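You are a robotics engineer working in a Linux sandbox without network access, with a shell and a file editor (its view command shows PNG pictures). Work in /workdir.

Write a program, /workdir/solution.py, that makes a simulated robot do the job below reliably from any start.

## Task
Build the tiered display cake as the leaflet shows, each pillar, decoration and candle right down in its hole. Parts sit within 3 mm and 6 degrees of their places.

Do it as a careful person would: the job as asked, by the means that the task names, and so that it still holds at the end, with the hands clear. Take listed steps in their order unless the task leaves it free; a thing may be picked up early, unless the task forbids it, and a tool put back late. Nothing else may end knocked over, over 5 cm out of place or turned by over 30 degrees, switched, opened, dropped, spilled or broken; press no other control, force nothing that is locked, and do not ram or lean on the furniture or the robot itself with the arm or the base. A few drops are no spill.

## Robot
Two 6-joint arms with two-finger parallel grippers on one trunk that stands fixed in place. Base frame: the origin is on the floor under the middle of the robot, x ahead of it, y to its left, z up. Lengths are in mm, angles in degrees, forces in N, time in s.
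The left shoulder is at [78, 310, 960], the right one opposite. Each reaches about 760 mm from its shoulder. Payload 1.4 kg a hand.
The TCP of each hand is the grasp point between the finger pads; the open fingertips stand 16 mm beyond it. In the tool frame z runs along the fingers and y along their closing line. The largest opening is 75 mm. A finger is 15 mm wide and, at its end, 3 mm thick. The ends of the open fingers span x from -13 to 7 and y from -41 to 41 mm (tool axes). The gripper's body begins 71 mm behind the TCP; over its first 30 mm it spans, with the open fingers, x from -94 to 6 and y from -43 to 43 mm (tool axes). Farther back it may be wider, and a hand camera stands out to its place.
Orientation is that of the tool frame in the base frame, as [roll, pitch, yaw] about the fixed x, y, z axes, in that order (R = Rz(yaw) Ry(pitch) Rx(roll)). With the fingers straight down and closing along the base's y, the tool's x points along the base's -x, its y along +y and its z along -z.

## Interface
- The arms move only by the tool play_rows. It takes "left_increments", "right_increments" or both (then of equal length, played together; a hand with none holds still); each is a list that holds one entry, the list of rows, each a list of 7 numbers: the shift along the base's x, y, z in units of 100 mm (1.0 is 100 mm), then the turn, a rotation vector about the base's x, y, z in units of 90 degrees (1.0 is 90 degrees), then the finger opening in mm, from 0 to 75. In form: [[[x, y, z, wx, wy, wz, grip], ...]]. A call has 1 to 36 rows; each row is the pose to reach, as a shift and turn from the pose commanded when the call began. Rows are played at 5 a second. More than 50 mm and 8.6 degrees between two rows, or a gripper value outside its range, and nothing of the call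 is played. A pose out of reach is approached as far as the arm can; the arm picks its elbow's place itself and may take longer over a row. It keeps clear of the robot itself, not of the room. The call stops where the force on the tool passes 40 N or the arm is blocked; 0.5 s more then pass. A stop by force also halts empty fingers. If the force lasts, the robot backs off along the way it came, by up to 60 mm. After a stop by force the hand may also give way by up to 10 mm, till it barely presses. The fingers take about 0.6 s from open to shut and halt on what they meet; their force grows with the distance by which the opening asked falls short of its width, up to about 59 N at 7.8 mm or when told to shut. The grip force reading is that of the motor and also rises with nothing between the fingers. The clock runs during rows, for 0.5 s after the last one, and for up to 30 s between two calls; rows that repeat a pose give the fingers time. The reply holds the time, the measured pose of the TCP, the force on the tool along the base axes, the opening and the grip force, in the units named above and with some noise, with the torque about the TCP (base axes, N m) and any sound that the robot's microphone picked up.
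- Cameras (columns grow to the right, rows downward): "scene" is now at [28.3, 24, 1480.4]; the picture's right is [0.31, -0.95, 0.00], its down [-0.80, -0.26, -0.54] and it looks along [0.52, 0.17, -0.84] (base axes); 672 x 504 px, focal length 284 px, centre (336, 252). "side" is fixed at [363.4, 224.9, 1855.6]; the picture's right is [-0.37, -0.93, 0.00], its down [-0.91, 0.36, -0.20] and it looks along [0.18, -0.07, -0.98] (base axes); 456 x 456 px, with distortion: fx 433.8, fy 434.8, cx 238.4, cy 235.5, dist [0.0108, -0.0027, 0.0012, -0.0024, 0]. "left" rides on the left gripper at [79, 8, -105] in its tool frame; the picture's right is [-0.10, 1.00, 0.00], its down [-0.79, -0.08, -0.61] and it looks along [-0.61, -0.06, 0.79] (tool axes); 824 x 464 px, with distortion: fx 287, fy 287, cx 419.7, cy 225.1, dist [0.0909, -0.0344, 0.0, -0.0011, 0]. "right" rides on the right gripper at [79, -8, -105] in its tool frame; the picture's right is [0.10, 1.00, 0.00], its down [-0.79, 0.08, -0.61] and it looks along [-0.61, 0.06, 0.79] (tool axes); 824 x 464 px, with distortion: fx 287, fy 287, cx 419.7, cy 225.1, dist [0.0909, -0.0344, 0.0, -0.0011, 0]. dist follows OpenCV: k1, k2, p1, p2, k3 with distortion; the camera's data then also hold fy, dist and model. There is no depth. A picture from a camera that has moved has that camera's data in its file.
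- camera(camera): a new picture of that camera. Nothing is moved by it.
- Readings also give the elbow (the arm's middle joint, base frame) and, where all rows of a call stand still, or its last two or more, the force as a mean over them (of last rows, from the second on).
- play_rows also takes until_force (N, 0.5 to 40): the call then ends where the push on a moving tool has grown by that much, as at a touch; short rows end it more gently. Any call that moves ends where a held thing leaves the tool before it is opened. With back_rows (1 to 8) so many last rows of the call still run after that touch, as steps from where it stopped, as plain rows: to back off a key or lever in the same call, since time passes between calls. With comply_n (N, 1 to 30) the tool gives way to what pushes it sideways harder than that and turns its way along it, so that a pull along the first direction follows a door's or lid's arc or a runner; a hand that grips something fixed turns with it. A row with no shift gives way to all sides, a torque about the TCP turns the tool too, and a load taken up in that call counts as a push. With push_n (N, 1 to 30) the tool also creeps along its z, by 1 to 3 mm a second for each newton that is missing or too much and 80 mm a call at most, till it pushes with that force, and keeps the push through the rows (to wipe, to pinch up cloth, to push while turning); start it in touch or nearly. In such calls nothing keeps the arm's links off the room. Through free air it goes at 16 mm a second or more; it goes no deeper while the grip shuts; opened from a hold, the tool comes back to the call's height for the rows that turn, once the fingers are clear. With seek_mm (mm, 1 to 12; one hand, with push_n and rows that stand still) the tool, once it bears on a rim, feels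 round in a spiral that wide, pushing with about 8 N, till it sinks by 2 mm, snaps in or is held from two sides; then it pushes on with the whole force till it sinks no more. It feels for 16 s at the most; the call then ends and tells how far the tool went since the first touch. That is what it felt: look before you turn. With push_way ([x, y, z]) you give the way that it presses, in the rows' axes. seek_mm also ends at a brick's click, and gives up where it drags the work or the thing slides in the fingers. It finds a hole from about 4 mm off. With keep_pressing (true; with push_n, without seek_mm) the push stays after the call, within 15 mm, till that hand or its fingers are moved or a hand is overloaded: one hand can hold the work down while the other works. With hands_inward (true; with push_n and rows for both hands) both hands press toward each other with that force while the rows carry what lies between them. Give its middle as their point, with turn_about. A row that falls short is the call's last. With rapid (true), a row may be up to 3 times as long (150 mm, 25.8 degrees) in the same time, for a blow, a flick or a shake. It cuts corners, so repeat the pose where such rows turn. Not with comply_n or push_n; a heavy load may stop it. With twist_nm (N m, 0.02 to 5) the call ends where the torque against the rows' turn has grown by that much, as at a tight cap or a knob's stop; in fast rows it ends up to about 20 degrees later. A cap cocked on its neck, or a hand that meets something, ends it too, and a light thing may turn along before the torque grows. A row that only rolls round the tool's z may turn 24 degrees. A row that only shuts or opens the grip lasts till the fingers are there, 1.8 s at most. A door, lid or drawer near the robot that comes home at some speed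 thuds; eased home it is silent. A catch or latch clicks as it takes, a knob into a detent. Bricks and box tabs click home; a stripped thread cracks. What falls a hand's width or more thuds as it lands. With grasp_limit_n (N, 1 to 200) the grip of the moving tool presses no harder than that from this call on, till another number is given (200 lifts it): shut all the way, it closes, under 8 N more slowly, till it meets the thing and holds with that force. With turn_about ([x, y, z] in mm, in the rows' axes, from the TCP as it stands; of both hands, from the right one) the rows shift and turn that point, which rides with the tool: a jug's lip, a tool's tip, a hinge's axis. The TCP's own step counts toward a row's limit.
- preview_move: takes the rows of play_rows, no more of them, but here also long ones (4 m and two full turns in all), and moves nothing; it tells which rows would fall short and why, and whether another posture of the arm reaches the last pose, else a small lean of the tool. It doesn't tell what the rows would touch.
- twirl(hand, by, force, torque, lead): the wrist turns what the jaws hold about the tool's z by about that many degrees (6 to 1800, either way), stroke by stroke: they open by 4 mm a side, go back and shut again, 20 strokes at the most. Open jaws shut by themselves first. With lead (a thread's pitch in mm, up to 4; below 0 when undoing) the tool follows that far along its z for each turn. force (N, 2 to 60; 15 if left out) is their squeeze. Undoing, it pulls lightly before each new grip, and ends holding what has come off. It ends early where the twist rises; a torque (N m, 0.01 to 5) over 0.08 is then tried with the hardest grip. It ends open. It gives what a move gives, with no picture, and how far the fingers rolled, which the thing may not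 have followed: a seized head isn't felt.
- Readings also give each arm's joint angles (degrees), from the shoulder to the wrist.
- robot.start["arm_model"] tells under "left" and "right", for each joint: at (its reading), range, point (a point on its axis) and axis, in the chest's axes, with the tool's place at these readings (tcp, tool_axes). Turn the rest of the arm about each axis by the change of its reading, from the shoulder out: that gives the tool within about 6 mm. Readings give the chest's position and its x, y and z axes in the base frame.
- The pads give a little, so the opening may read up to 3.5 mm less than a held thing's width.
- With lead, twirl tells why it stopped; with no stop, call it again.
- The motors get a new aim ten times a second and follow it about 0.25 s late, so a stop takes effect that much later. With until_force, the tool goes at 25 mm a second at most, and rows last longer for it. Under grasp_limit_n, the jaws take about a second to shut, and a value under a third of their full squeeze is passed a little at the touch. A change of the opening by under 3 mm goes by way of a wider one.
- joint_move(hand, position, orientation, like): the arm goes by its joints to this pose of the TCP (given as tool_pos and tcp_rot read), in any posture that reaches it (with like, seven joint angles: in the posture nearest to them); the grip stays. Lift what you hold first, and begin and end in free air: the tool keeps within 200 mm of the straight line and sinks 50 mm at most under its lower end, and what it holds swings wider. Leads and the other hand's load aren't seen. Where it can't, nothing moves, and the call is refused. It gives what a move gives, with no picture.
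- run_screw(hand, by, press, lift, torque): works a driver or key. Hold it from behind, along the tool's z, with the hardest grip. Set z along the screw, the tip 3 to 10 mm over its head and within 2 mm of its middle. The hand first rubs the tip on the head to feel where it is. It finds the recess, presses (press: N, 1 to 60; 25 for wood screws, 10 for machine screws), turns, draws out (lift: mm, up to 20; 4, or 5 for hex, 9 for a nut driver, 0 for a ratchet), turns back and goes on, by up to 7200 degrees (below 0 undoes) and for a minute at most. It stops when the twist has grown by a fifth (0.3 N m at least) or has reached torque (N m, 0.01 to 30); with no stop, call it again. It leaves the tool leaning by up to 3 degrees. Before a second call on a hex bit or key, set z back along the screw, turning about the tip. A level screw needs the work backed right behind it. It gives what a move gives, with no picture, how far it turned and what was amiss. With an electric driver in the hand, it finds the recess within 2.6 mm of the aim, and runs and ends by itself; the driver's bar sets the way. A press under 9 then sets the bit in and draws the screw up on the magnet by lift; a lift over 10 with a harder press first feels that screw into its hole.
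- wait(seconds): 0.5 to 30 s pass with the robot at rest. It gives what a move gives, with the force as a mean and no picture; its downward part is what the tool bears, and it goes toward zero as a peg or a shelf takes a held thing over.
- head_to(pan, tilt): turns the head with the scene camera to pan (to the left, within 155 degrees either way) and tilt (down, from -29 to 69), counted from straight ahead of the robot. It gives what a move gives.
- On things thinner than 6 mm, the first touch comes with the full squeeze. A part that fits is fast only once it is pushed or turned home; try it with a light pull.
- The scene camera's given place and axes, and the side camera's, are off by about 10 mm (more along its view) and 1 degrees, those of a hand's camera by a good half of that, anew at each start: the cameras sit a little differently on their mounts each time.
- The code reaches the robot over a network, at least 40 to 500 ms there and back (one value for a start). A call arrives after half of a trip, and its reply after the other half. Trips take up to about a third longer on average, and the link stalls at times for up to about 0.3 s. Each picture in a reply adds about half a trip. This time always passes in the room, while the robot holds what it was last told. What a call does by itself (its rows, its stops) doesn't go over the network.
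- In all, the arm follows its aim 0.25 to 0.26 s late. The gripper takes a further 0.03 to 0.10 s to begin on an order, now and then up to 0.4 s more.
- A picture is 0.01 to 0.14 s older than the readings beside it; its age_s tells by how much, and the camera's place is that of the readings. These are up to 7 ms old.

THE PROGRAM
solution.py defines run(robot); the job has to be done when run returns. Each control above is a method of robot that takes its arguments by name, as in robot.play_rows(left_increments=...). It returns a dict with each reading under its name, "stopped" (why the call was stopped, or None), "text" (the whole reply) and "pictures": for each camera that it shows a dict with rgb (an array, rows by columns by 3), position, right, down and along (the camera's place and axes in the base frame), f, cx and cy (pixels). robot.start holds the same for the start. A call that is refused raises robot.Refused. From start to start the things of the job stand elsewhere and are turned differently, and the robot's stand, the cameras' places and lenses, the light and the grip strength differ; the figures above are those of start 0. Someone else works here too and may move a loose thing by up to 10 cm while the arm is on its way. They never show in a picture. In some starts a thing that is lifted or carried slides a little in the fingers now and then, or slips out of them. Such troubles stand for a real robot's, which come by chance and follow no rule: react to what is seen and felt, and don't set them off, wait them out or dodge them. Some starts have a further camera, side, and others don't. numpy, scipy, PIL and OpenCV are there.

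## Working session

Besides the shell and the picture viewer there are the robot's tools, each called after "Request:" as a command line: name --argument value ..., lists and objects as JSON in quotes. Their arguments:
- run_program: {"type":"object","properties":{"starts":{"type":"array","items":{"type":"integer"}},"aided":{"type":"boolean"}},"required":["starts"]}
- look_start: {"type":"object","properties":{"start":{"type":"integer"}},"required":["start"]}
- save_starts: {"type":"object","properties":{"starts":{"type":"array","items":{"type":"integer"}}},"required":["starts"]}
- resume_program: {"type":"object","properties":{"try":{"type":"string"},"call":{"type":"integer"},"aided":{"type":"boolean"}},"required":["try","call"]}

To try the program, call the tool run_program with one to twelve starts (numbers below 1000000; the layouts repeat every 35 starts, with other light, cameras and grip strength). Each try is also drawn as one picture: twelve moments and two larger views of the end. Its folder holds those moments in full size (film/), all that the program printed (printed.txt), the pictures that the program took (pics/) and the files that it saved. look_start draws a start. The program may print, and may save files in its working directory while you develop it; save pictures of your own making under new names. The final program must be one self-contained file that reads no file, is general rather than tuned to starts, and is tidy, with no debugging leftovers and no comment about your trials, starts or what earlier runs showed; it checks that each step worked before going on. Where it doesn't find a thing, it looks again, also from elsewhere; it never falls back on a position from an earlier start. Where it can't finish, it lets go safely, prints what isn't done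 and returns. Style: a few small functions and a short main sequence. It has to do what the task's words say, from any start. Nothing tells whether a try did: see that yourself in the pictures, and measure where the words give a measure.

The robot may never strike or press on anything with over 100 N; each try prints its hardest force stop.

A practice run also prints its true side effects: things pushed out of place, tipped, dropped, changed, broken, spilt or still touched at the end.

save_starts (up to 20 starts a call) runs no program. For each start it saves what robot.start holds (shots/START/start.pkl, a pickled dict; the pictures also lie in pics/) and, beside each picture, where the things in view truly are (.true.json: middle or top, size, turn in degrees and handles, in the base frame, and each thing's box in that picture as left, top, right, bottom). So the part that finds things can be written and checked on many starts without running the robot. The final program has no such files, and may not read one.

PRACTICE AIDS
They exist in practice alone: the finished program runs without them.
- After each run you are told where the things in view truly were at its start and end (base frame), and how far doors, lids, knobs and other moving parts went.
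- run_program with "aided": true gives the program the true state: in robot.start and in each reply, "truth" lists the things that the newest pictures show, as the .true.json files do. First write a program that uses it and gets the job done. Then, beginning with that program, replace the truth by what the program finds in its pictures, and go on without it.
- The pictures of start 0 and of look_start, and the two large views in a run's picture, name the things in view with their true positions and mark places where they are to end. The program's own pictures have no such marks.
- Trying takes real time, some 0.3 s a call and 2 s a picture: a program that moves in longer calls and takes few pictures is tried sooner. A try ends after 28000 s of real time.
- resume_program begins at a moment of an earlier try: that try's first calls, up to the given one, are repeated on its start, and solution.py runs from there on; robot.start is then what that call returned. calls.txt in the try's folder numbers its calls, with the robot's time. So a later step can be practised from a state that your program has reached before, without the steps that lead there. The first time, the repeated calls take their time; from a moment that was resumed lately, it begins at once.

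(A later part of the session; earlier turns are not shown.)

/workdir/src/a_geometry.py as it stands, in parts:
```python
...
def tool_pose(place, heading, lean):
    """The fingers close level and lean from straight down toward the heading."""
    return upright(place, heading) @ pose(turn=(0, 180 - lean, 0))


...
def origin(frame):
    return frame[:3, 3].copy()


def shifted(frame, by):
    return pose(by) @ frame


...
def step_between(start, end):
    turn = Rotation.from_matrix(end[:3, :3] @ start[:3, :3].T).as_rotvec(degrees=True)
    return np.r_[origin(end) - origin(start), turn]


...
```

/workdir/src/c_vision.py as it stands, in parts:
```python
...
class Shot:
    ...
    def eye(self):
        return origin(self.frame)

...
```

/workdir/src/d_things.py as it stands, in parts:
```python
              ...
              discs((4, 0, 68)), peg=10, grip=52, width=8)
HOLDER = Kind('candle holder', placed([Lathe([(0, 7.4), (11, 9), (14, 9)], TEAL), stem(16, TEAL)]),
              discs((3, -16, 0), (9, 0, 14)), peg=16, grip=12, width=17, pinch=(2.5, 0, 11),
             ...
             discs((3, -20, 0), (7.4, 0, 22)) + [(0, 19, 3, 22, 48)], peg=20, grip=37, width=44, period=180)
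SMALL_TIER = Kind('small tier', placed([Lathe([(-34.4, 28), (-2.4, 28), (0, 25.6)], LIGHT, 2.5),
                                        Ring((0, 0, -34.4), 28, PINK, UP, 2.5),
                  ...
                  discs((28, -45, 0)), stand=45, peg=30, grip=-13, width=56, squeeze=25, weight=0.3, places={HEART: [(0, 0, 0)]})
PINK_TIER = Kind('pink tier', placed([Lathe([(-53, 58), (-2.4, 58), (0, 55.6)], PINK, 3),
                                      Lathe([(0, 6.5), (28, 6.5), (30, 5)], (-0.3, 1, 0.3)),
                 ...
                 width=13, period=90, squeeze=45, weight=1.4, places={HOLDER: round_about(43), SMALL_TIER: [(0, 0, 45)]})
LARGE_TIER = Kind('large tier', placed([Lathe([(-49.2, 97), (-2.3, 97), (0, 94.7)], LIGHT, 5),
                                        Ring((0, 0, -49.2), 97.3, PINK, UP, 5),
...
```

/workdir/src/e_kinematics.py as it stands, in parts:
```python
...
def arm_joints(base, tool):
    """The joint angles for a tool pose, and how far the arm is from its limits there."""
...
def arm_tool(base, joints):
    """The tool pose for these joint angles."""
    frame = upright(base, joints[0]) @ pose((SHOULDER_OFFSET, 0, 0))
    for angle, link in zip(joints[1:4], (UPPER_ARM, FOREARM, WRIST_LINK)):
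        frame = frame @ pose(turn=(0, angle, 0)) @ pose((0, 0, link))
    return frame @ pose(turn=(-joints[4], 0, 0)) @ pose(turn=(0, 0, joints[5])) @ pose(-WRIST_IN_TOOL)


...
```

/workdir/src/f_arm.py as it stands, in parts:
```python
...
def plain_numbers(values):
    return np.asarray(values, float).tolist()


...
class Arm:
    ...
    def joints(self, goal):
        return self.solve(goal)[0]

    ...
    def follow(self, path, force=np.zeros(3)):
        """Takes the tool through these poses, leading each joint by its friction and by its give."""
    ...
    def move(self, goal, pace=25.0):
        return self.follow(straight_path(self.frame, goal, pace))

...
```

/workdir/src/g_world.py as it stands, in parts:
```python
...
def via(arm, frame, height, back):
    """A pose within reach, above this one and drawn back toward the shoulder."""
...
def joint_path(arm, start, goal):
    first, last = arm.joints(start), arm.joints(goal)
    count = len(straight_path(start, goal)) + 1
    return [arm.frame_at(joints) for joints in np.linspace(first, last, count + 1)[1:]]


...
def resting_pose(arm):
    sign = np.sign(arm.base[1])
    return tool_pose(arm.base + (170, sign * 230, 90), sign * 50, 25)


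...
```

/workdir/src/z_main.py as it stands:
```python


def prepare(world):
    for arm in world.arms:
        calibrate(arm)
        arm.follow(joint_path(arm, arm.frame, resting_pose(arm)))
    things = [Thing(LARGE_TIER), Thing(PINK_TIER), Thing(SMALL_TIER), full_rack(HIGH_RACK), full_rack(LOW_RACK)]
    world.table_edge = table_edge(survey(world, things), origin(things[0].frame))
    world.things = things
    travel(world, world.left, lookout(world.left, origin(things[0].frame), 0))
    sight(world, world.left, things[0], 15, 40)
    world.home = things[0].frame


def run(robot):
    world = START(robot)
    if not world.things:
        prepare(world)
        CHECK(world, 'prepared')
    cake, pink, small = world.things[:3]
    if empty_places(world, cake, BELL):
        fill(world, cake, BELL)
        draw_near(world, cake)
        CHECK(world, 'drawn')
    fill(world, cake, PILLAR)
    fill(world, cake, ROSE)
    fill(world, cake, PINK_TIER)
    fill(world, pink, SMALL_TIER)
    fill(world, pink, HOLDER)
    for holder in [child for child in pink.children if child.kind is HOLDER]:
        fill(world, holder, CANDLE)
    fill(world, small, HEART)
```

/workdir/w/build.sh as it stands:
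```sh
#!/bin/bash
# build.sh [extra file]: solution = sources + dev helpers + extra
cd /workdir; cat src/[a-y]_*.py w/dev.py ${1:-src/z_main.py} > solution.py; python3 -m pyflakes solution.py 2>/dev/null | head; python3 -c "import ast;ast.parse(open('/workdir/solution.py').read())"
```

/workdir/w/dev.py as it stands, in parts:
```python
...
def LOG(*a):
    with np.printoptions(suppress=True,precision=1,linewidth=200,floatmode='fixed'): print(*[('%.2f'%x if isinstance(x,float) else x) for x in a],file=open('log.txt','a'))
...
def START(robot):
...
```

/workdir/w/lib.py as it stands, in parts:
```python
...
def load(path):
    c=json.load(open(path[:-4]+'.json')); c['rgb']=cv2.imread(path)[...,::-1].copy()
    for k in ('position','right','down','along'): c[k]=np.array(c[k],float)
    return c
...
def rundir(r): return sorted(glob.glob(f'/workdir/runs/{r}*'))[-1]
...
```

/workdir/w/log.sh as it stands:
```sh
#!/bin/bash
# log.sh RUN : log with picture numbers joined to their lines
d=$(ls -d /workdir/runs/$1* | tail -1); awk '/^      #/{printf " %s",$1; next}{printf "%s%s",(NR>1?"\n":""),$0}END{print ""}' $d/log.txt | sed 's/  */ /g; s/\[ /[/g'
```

```bash
cd /workdir && w/log.sh 022 | sed -n '76,$p' | grep -vE '^ (moved (left|right)|settle)' | sed 's/large tier/L/g; s/pink tier/P/g; s/small tier/S/g; s/candle holder/H/g; s/[lr]\/L 0.00(0) //g' | cut -c1-140 | awk '/CHECK H/{n++} n<1 || /PLAN|SEAT|CHECK|tip|POOR|STOP|SOUND|gripped/' | head -120
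```

```text
POOR [('L', np.float64(0.0)), ('P', np.float64(0.9045226130653267)), ('S', np.float64(0.8))]
 tip [1.1 0.1 55.5] tilt [-2.0 -0.5 -0.2]
 moved S [0.2 -0.1 -0.0 -0.0 -0.0 0.0]
 moved P [-0.0 -0.2 -0.1 0.2 0.3 -0.1]
 adjust l/P 0.85(197) l/S 0.72(154) r/P 0.88(249) r/S 0.84(172) #19 #20
POOR [('L', np.float64(0.0)), ('P', np.float64(0.8677130044843049)), ('S', np.float64(0.7852760736196319))]
 tip [1.7 1.5 36.9] tilt [-0.1 -0.7 0.3]
 moved S [0.3 -0.1 -0.1 0.1 0.1 -0.0]
 moved P [0.1 0.1 -0.0 -0.1 0.0 -0.0]
 adjust l/P 0.80(189) l/S 0.72(154) r/P 0.87(246) r/S 0.75(172) #21 #22
POOR [('L', np.float64(0.0)), ('P', np.float64(0.8413793103448276)), ('S', np.float64(0.7361963190184049))]
 tip [-0.3 -1.7 35.2] tilt [0.0 0.1 0.1]
 moved S [0.1 -0.0 -0.0 -0.0 0.0 -0.0]
 moved P [0.0 0.0 -0.0 0.0 0.1 -0.0]
 adjust l/P 0.83(187) l/S 0.72(154) r/P 0.88(242) r/S 0.73(172) #23 #24
POOR [('L', np.float64(0.0)), ('P', np.float64(0.8601398601398601)), ('S', np.float64(0.7269938650306749))]
 tip [0.4 -0.4 34.7] tilt [0.0 0.0 0.1]
 moved S [0.1 -0.0 -0.1 0.0 0.1 -0.0]
 moved P [0.3 -0.1 0.0 0.0 0.7 -0.0]
 adjust l/P 0.81(198) l/S 0.73(154) r/P 0.91(216) r/S 0.76(174) #25 #26
POOR [('L', np.float64(0.0)), ('P', np.float64(0.8623188405797102)), ('S', np.float64(0.7439024390243902))]
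 tip [0.9 0.0 25.1] tilt [0.6 0.7 0.2]
 moved S [-0.1 0.0 0.1 0.0 -0.2 0.0]
 moved P [-0.1 -0.0 0.0 0.2 -0.7 0.1]
 adjust l/P 0.90(146) l/S 0.72(154) r/P 0.96(147) r/S 0.79(175) #27 #28
POOR [('L', np.float64(0.0)), ('P', np.float64(0.931740614334471)), ('S', np.float64(0.756838905775076))]
 tip [0.7 0.0 0.5] tilt [-0.3 0.6 -0.7]
 moved S [0.6 -0.0 0.4 0.2 0.4 -0.0]
 adjust l/L 0.88(93) l/S 0.73(199) r/L 0.97(148) r/S 0.81(204) #29 #30
SEATED S 0.77 [0.6 -0.0 0.4 0.2 0.4 -0.0]
 travel right [230.0 -530.0 1050.0] rise 0 0 spare 12.0 [30.0 30.0] 31
CHECK S call 429 sim 1245.90 real 796 cpu 21
PLAN H left [25.0 -45.0 0.0 9.8 1.2] [484.5 -97.6 766.0]
 travel left [482.9 -95.9 828.0] rise 120 0 spare 2.4 [15.6 16.7] 19
 sight left low rack [-8.5 7.6 0.4 -2.0 1.0 0.1] share 0.93 654
 moved H [0.1 0.0 0.0 -0.0 0.1 -0.0]
 adjust l/low rack 0.90(592) l/H 0.97(61) #31
 sight left low rack [0.9 1.3 -1.4 -0.3 -0.1 -0.1] share 0.85 546
 moved H [0.0 -0.2 0.2 0.0 0.2 -0.0]
 adjust l/low rack 0.82(484) l/H 0.93(61) #32
 grasp miss [0.4 0.7 -1.1 0.0 0.3 0.2]
 gripped H 16.10 [0.4 -1.5 2.9 -0.2 -0.2 -0.1] 15.10
 lifted 16.10 [0.8 0.2 -0.8 0.0 0.0 0.0] [0.0 -0.2 -1.7]
 moved H [0.3 -1.0 1.8 -0.4 0.4 0.0]
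 adjust l/H 0.96(69) #33
 travel left [512.7 188.2 1005.5] rise 30 0 spare 0.7 [16.2 6.1] 17
 side view 111 0.63
 travel right [445.4 43.6 1022.9] rise 0 0 spare 12.0 [30.0 30.0] 28
 sight left L [-0.1 7.5 -1.5 1.9 0.3 -0.5] share 0.87 171
 sight right L [3.7 1.2 -8.8 2.0 2.9 -1.5] share 0.86 378
 moved H [0.6 -0.0 2.2 -0.2 -1.0 0.0]
 moved P [-0.0 -0.0 -0.0 0.0 0.1 0.0]
 adjust l/P 0.83(172) l/H 0.96(50) r/P 0.86(378) r/H 0.93(90) #34 #35
POOR [('L', np.float64(0.0)), ('P', np.float64(0.8527272727272728)), ('H', np.float64(0.9428571428571428))]
 tip [0.9 0.8 44.0] tilt [-2.0 -1.4 0.7]
 moved H [-0.2 -0.0 -0.1 -0.1 -0.5 0.0]
 moved P [-0.1 -0.1 -0.2 0.1 -0.1 0.1]
 adjust l/P 0.80(221) l/H 1.00(13) r/P 0.85(372) r/H 0.95(57) #36 #37
POOR [('L', np.float64(0.0)), ('P', np.float64(0.8296795952782462)), ('H', np.float64(0.9571428571428572))]
 tip [0.1 0.3 21.2] tilt [-0.1 -0.1 0.0]
 moved H [-0.2 0.0 0.5 -0.0 -0.0 0.0]
 moved P [-0.0 -0.1 0.0 0.0 -0.1 0.1]
 adjust l/P 0.80(269) l/H 0.00(0) r/P 0.88(363) r/H 0.67(21) #38 #39
POOR [('L', np.float64(0.0)), ('P', np.float64(0.8417721518987342)), ('H', np.float64(0.56))]
 tip [-0.0 -0.2 3.2] tilt [0.5 2.0 -0.1]
 moved H [-0.6 0.1 0.3 0.0 0.0 -0.0]
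 moved P [-0.2 0.0 0.0 -0.1 -0.8 0.1]
 adjust l/P 0.75(270) l/H 0.00(0) r/P 0.85(355) r/H 0.86(22) #40 #41
POOR [('L', np.float64(0.0)), ('P', np.float64(0.8032)), ('H', np.float64(0.76))]
 tip [1.0 -1.1 1.4] tilt [0.1 1.1 -0.1]
 moved H [0.5 -0.5 -0.8 0.6 0.6 -0.0]
 adjust l/L 0.72(193) l/H 0.00(0) r/L 0.86(343) r/H 1.00(27) #42 #43
SEATED H 1.00 [0.5 -0.5 -0.8 0.6 0.6 0.0]
 travel right [230.0 -530.0 1050.0] rise 0 0 spare 12.0 [30.0 30.0] 28
CHECK H call 459 sim 1330.60 real 888 cpu 34
PLAN H right [55.0 22.5 90.0 9.9 9.0] [476.6 -136.4 766.0]
 gripped H 17.30 [0.0 0.1 0.0 0.0 0.0 0.0] 17.00
POOR [('L', np.float64(0.28)), ('P', np.float64(0.7602941176470588)), ('H', np.float64(0.9573170731707317))]
 tip [-8.7 -7.4 36.4] tilt [-3.0 -1.7 1.1]
 tip [-0.1 0.5 20.6] tilt [0.2 -0.3 0.1]
 tip [-0.9 -0.4 9.3] tilt [0.1 0.5 -0.3]
 tip [0.2 0.8 0.9] tilt [-0.1 0.0 -0.3]
SEATED H 0.83 [0.2 0.4 0.7 -0.0 0.8 -0.0]
CHECK H call 490 sim 1425.10 real 997 cpu 51
PLAN H left [45.0 -45.0 -82.5 9.7 6.1] [481.0 -181.5 766.0]
 gripped H 16.10 [0.2 0.2 0.9 0.0 -0.1 -0.0] 14.90
 tip [-97.3 10.0 70.1] tilt [10.5 7.9 2.7]
 tip [-103.4 9.6 63.8] tilt [12.1 8.6 3.1]
 tip [-103.2 9.4 65.8] tilt [12.4 8.6 3.3]
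 tip [-102.1 10.2 66.1] tilt [12.3 8.5 3.4]
 tip [-103.0 9.6 67.5] tilt [11.9 8.3 3.2]
 tip [-102.0 8.5 66.7] tilt [12.1 8.6 3.2]
 tip [-104.8 7.8 47.1] tilt [12.5 11.1 3.0]
 tip [-140.5 8.8 53.0] tilt [16.8 14.4 4.3]
 tip [-140.8 7.0 53.2] tilt [16.8 14.2 3.9]
 tip [-140.8 6.0 51.5] tilt [16.2 14.1 3.9]
 tip [-139.7 6.7 51.0] tilt [16.1 14.0 4.1]
 tip [-141.6 6.3 51.6] tilt [16.7 14.1 3.7]
 tip [-141.8 5.1 30.1] tilt [16.9 16.8 3.1]
 tip [-164.1 13.3 28.3] tilt [23.3 18.7 7.5]
 tip [-166.6 14.9 27.4] tilt [23.5 18.5 6.4]
 tip [-175.1 14.7 27.6] tilt [23.7 19.7 5.2]
 tip [-180.6 14.2 28.7] tilt [23.8 20.6 4.3]
 tip [-180.7 13.6 28.0] tilt [23.3 20.6 4.2]
 tip [-185.9 6.5 8.8] tilt [21.5 23.6 3.0]
POOR [('L', np.float64(0.7219827586206896)), ('P', np.float64(0.1643835616438356)), ('H', np.float64(0.8142857142857143))]
 tip [-223.2 12.7 2.2] tilt [29.4 27.7 8.5]
SEATED H 0.00 [0.0 0.0 -0.0 -0.0 0.0 -0.0]
CHECK H call 603 sim 1838.10 real 1416 cpu 76
PLAN H left [55.0 -52.5 0.0 9.9 9.1] [473.4 -239.9 766.0]
```

```bash
cd /workdir && w/log.sh 022 | awk '/CHECK candle holder call 490/{p=1} p' | sed 's/large tier/L/g; s/pink tier/P/g; s/small tier/S/g; s/candle holder/H/g' | cut -c1-150 | head -40; cd w; cat > t2.py <<'EOF'
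from lib import *
st=pickle.load(open(rundir('022')+'/state0490.pkl','rb'))
for a in st['arms']: print(a['offset'],step_between(np.eye(4),a['twist']),origin(a['reading']))
B=np.array([60,300,960.])
for h in (-82.5,-70,-60):
    print(h,arm_joints(B,tool_pose((478,235,952),h-4,45)))
EOF
python3 t2.py
```

```text
CHECK H call 490 sim 1425.10 real 997 cpu 51
PLAN H left [45.0 -45.0 -82.5 9.7 6.1] [481.0 -181.5 766.0]
 travel right [230.0 -530.0 1050.0] rise 0 0 spare 3.0 [9.5 30.0] 34
 travel left [477.0 -177.1 826.5] rise 120 0 spare 4.3 [30.0 30.0] 38
 sight left low rack [-1.6 -7.6 9.1 -1.5 -1.5 0.7] share 0.92 462
 moved left [0.0 -0.0 0.0 0.0 0.0 0.0]
 moved H [0.1 -0.0 -0.0 0.2 0.1 -0.0]
 adjust l/low rack 0.91(402) l/H 1.00(60) #57
 sight left low rack [-2.6 -2.1 -0.1 0.2 -0.2 -0.1] share 0.91 424
 moved left [-0.0 0.0 0.1 0.1 -0.0 -0.0]
 moved H [0.0 -0.0 0.0 0.1 0.1 0.0]
 adjust l/low rack 0.89(364) l/H 0.97(60) #58
 settle [0.9 0.3 -0.7 -0.1 0.2 0.1] sag [-0.0 -0.1 0.1 -0.0 0.1 0.0]
 grasp miss [0.9 0.3 -0.7 -0.1 0.2 0.1]
 gripped H 16.10 [0.2 0.2 0.9 0.0 -0.1 -0.0] 14.90
 lifted 16.10 [0.1 0.8 -1.9 0.1 0.1 -0.0] [0.3 -0.7 -2.4]
 moved H [0.6 -0.5 1.0 -0.2 -0.5 -0.0]
 adjust l/H 0.90(73) #59
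 travel left [451.6 239.3 1001.4] rise 210 0 spare 2.8 [14.1 15.6] 38
 side view 101 0.49
 travel right [357.3 128.6 1021.1] rise 0 0 spare 3.0 [30.0 17.9] 30
 sight left L [3.6 10.5 -8.3 2.9 -2.2 0.8] share 0.76 459
 sight right L [8.8 -0.4 -3.2 1.5 1.4 -1.0] share 0.61 467
 moved left [-0.1 -0.2 -0.2 0.3 -0.3 -0.0]
 moved right [-0.0 -0.0 -0.5 0.3 -0.1 -0.1]
 moved H [0.6 -1.5 0.6 -1.8 -0.6 0.2]
 moved P [0.2 0.3 -0.0 0.3 -0.2 0.0]
 adjust l/L 0.43(47) l/P 0.84(415) l/H 0.93(73) r/L 0.25(12) r/P 0.62(460) r/H 0.77(91) #60 #61
 tip [-97.3 10.0 70.1] tilt [10.5 7.9 2.7]
 settle [-106.7 1.1 48.9 13.0 9.5 3.4] sag [0.4 1.4 -1.0 -0.8 -0.7 0.6]
 settle [-98.7 2.1 44.2 12.2 8.9 3.4] sag [0.4 1.4 -1.0 -0.8 -0.7 0.6]
 settle [-98.0 1.8 44.0 12.3 8.9 3.3] sag [0.4 1.4 -1.0 -0.8 -0.7 0.6]
 moved left [-0.3 0.1 -0.6 0.1 0.1 -0.1]
 moved right [-0.1 0.3 0.5 0.3 -0.2 0.1]
 moved H [0.0 0.1 0.1 -0.1 -0.2 -0.0]
 moved P [0.1 0.0 -0.0 0.2 0.1 0.0]
 adjust l/L 0.48(71) l/P 0.77(447) l/H 0.88(73) r/L 0.45(11) r/P 0.65(454) r/H 0.80(91) #62 #63
 tip [-103.4 9.6 63.8] tilt [12.1 8.6 3.1]
 settle [-97.7 1.6 44.9 12.3 8.9 3.6] sag [0.4 1.4 -1.0 -0.8 -0.7 0.6]
 settle [-98.3 2.5 46.4 12.2 8.6 3.2] sag [0.4 1.4 -1.0 -0.8 -0.7 0.6]
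[0. 0. 0.] [0. 0. 0. 0. 0. 0.] [ 231.5  529.3 1057.9]
[-3.03 -0.31  6.3 ] [ 0.    0.    0.    3.4   0.8  -2.79] [473.7 135.5 976.9]
-82.5 (array([  2.97,  32.14,  59.86,  87.47, -45.  ,  89.25]), np.float64(42.98106599426967))
-70 (array([  2.64,  23.96,  72.5 ,  70.53, -43.47,  71.44]), np.float64(93.79596662326088))
-60 (array([  1.93,  18.42,  80.98,  58.42, -40.21,  57.72]), np.float64(123.56015969082125))
```

View /workdir/runs/022_start0/film.png

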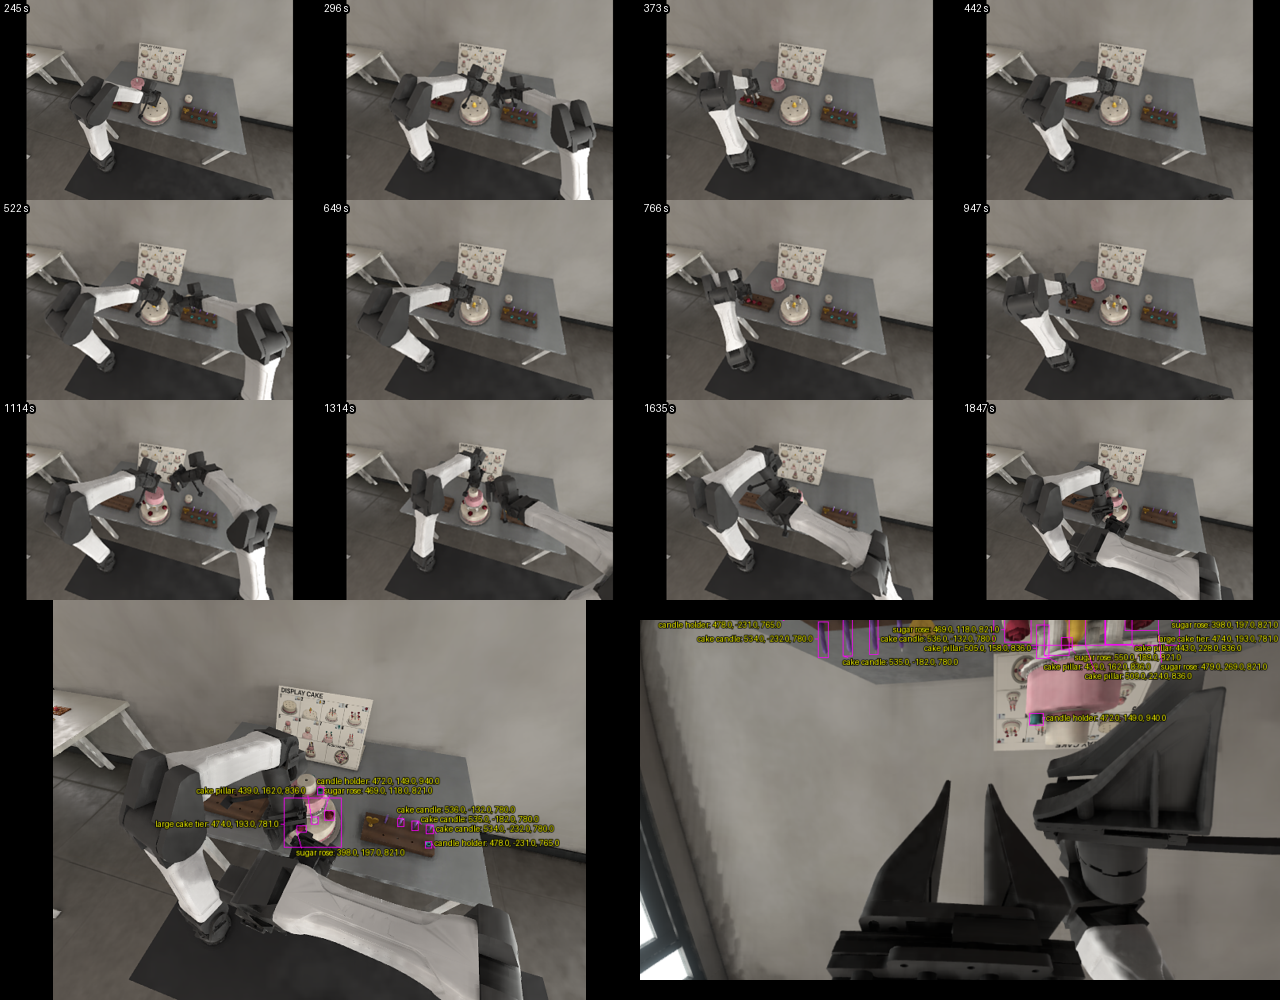

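```bash
cd /workdir && cat > w/x.py <<'EOF'
def run(robot):
    W=START(robot); a=W.left; r=W.right
    r.follow(joint_path(r,r.frame,resting_pose(r)))
    def pv(goal):
        st=step_between(a.command,goal)/np.repeat([100,90],3)
        out=robot.preview_move(left_increments=[[plain_numbers([*st,75])]]); return out
    P=tool_pose((470,236,1001),-86,45)
    LOG(arm_joints(a.base,P)); o=pv(P); LOG({k:v for k,v in o.items() if k!='pictures'})
    for q in ((3,30,50,80,-45,89),(3,30,45,95,-45,89),(3,30,50,90,-45,0),(3,30,50,90,0,89),(3,30,50,70,-70,100),(3,30,50,60,-45,110),(3,30,50,99,0,0),(3,45,10,60,0,0)):
        g=arm_tool(a.base,np.array(q,float)); LOG(q,origin(g),pv(g)['text'])
    a.follow(joint_path(a,a.frame,tool_pose((470,100,1040),-45,45)))
    a.follow(joint_path(a,a.frame,via(a,P,1040,0))); LOG(step_between(a.command,a.reading),a.joints(a.frame),a.reply['text'])
    a.move(P); LOG(step_between(a.command,a.reading),a.joints(a.frame),a.reply['text'])
    a.move(shifted(P,(150,0,60))); LOG(step_between(a.command,a.reading),a.joints(a.frame),{k:v for k,v in a.reply.items() if k!='pictures'})
EOF
w/build.sh w/x.py; sed -n '490,512p' runs/022_start0/calls.txt | tr '\n' ';'
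```

```text
490 1425.1 s play_rows;491 1438.9 s play_rows;492 1440.6 s play_rows;493 1449.2 s play_rows;494 1450.8 s play_rows;495 1451.1 s camera;496 1453.6 s play_rows;497 1453.9 s camera;498 1461.3 s play_rows;499 1464.2 s play_rows;500 1466.5 s play_rows;501 1466.8 s camera;502 1473.8 s play_rows;503 1475.3 s play_rows;504 1482.9 s play_rows;505 1483.3 s camera;506 1483.8 s camera;507 1487.8 s play_rows;508 1494.8 s play_rows;509 1501.6 s play_rows;510 1508.5 s play_rows;511 1508.8 s camera;512 1509.5 s camera;
```

Request:
run_program --starts '[0]'

```text
start 0: the program ran to its end; ended at 19 s after 14 calls; force stops 0; side effects: none; picture: runs/023_start0/film.png
truly, at the start (base frame, mm): large cake tier middle [548.0, 180.0, 781.0], turned -94.0 degrees; cake pillar middle [504.0, 609.0, 796.0], turned -92.0 degrees; sugar rose middle [448.0, 611.0, 781.0], turned -92.0 degrees; candle holder middle [478.0, -231.0, 765.0], turned -91.0 degrees; cake candle middle [534.0, -232.0, 780.0], turned -91.0 degrees; cake pillar middle [503.0, 559.0, 796.0], turned -92.0 degrees; sugar rose middle [447.0, 561.0, 781.0], turned -92.0 degrees; candle holder middle [479.0, -181.0, 765.0], turned -91.0 degrees; cake candle middle [535.0, -182.0, 780.0], turned -91.0 degrees; cake pillar middle [501.0, 509.0, 796.0], turned -92.0 degrees; sugar rose middle [445.0, 511.0, 781.0], turned -92.0 degrees; candle holder middle [480.0, -131.0, 765.0], turned -91.0 degrees; cake candle middle [536.0, -132.0, 780.0], turned -91.0 degrees; cake pillar middle [500.0, 459.0, 796.0], turned -92.0 degrees; sugar rose middle [444.0, 461.0, 781.0], turned -92.0 degrees; candle holder middle [481.0, -81.0, 765.0], turned -91.0 degrees
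truly, at the end (base frame, mm): large cake tier middle [548.0, 180.0, 781.0], turned -94.0 degrees; cake pillar middle [504.0, 609.0, 796.0], turned -92.0 degrees; sugar rose middle [448.0, 611.0, 781.0], turned -92.0 degrees; candle holder middle [478.0, -231.0, 765.0], turned -91.0 degrees; cake candle middle [534.0, -232.0, 780.0], turned -91.0 degrees; cake pillar middle [503.0, 559.0, 796.0], turned -92.0 degrees; sugar rose middle [447.0, 561.0, 781.0], turned -92.0 degrees; candle holder middle [479.0, -181.0, 765.0], turned -91.0 degrees; cake candle middle [535.0, -182.0, 780.0], turned -91.0 degrees; cake pillar middle [501.0, 509.0, 796.0], turned -92.0 degrees; sugar rose middle [445.0, 511.0, 781.0], turned -92.0 degrees; candle holder middle [480.0, -131.0, 765.0], turned -91.0 degrees; cake candle middle [536.0, -132.0, 780.0], turned -91.0 degrees; cake pillar middle [500.0, 459.0, 796.0], turned -92.0 degrees; sugar rose middle [444.0, 461.0, 781.0], turned -92.0 degrees; candle holder middle [481.0, -81.0, 765.0], turned -91.0 degrees
```

```bash
cd /workdir && w/log.sh 023 | cut -c1-900
```

```text
(array([3.2, 30.5, 51.3, 97.4, -45.0, 88.8]), np.float64(13.161803387161683))
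{'stopped': None, 'text': 'every row is in reach', 'every row is in reach': ''}
(3, 30, 50, 80, -45, 89) [539.8 238.5 1022.8] every row is in reach
(3, 30, 45, 95, -45, 89) [497.6 236.3 1034.4] every row is in reach
(3, 30, 50, 90, -45, 0) [456.0 202.9 1036.1] every row is in reach
(3, 30, 50, 90, 0, 89) [498.5 367.0 995.6] every row is in reach
(3, 30, 50, 70, -70, 100) [559.6 184.4 1087.6] every row is in reach
(3, 30, 50, 60, -45, 110) [617.9 240.7 1072.9] every row is in reach
(3, 30, 50, 99, 0, 0) [420.2 318.9 991.3] every row is in reach
(3, 45, 10, 60, 0, 0) [671.8 332.1 1149.9] every row is in reach
[32.5 -1.5 -8.6 5.9 2.0 3.9] [8.5 -6.6 87.3 101.0 -39.4 90.7] time_s: 15.0
left_tool_pos: [300.4, 263.7, 1032.5]
left_tcp_rot: [-178.3, 39.4, 99.1]
left_contact_force: [2.7, 0.5, 1.9]
left_wrist_torque: [0.07, 0.0, 0.05]
left_finger_gap: 74.9
left_finger_force: 0.2
left_joint angles: [-8.5, -6.6, 0.0, 101.1, 87.2, 50.6, -90.7]
left_elbow: [50.2, 295.8, 1222.7]
left hand out of reach, approached as far as the arm can: row 11 (row 11: joint 4 at its end (1 is at the shoulder); short by 14.0 mm and 3.0 degrees)
right_tool_pos: [230.2, -527.2, 1049.3]
right_tcp_rot: [179.9, 25.0, 129.9]
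right_contact_force: [3.1, -1.4, 2.8]
right_wrist_torque: [0.03, 0.07, -0.1]
right_finger_gap: 75.2
right_finger_force: 0.1
right_joint angles: [-53.6, -9.1, 0.0, 97.9, 66.2, 88.4, -3.2]
right_elbow: [47.8, -283.6, 1223.5]
left joints allow a turn about the tool's z of: [20.0, -200.0]
chest position: [0.2, -0.0, 960.0]
chest axes: [[1.0, 0.0, 0.0], [0.0, 1.0, 0.0], [0.0, 0.0, 1.0]]
head pan, tilt: [17.9, 57.1]
[30.0 -1.7 -6.3 5.7 1.3 4.2] [0.5 37.7 40.1 97.4 -39.5 80.5] time_s: 17.7
left_tool_pos: [500.8, 231.3, 992.4]
left_tcp_rot: [-178.4, 39.7, 98.8]
left_contact_force: [-4.4, -0.9, -3.0]
left_wrist_torque: [0.06, -0.04, 0.02]
left_finger_gap: 74.9
left_finger_force: 0.0
left_joint angles: [-0.5, 37.7, 0.0, 53.9, 83.5, 50.5, -80.4]
left_elbow: [242.0, 299.0, 1168.3]
right_tool_pos: [230.1, -527.2, 1049.2]
right_tcp_rot: [179.9, 25.0, 129.9]
right_contact_force: [2.9, -2.0, 1.5]
right_wrist_torque: [0.05, 0.05, -0.07]
right_finger_gap: 75.2
right_finger_force: 0.0
right_joint angles: [-53.7, -9.1, 0.0, 97.9, 66.2, 88.3, -3.2]
right_elbow: [47.8, -283.6, 1223.5]
left joints allow a turn about the tool's z of: [30.0, -20.0]
chest position: [0.2, -0.0, 960.0]
chest axes: [[1.0, 0.0, 0.0], [0.0, 1.0, 0.0], [0.0, 0.0, 1.0]]
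head pan, tilt: [17.9, 57.1]
[-6.5 -3.4 -7.0 6.3 0.4 4.8] [0.0 43.6 29.3 100.1 -38.7 78.7] {'stopped': None, 'text': "time_s: 18.8\nleft_tool_pos: [522.7, 229.7, 994.9]\nleft_tcp_rot: [-179.8, 39.2, 98.9]\nleft_contact_force: [-12.3, -1.0, -4.8]\nleft_wrist_torque: [-0.07, -0.24, -0.08]\nleft_finger_gap: 74.9\nleft_finger_force: 0.0\nleft_joint angles: [0.0, 43.6, 0.0, 43.1, 86.3, 51.4, -78.7]\nleft_elbow: [259.9, 300.8, 1152.2]\nleft hand out of reach, approached as far as the arm can: row 1 (row 1: joint 4 at its end (1 is at the shoulder); short by 6.0 mm and 1.0 degrees)\nright_tool_pos: [230.1, -527.1, 1049.2]\nright_tcp_rot: [179.9, 25.0, 129.9]\nright_contact_force: [2.1, -2.3, 2.4]\nright_wrist_torque: [0.06, 0.07, -0.06]\nright_finger_gap: 75.2\nright_finger_force: 0.1\nright_joint angles: [-53.7, -9.1, 0.0, 97.9, 66.2, 88.3, -3.2]\nright_elbow: [47.8, -283.6, 1223.5]\nleft joints allow a turn about the too
```

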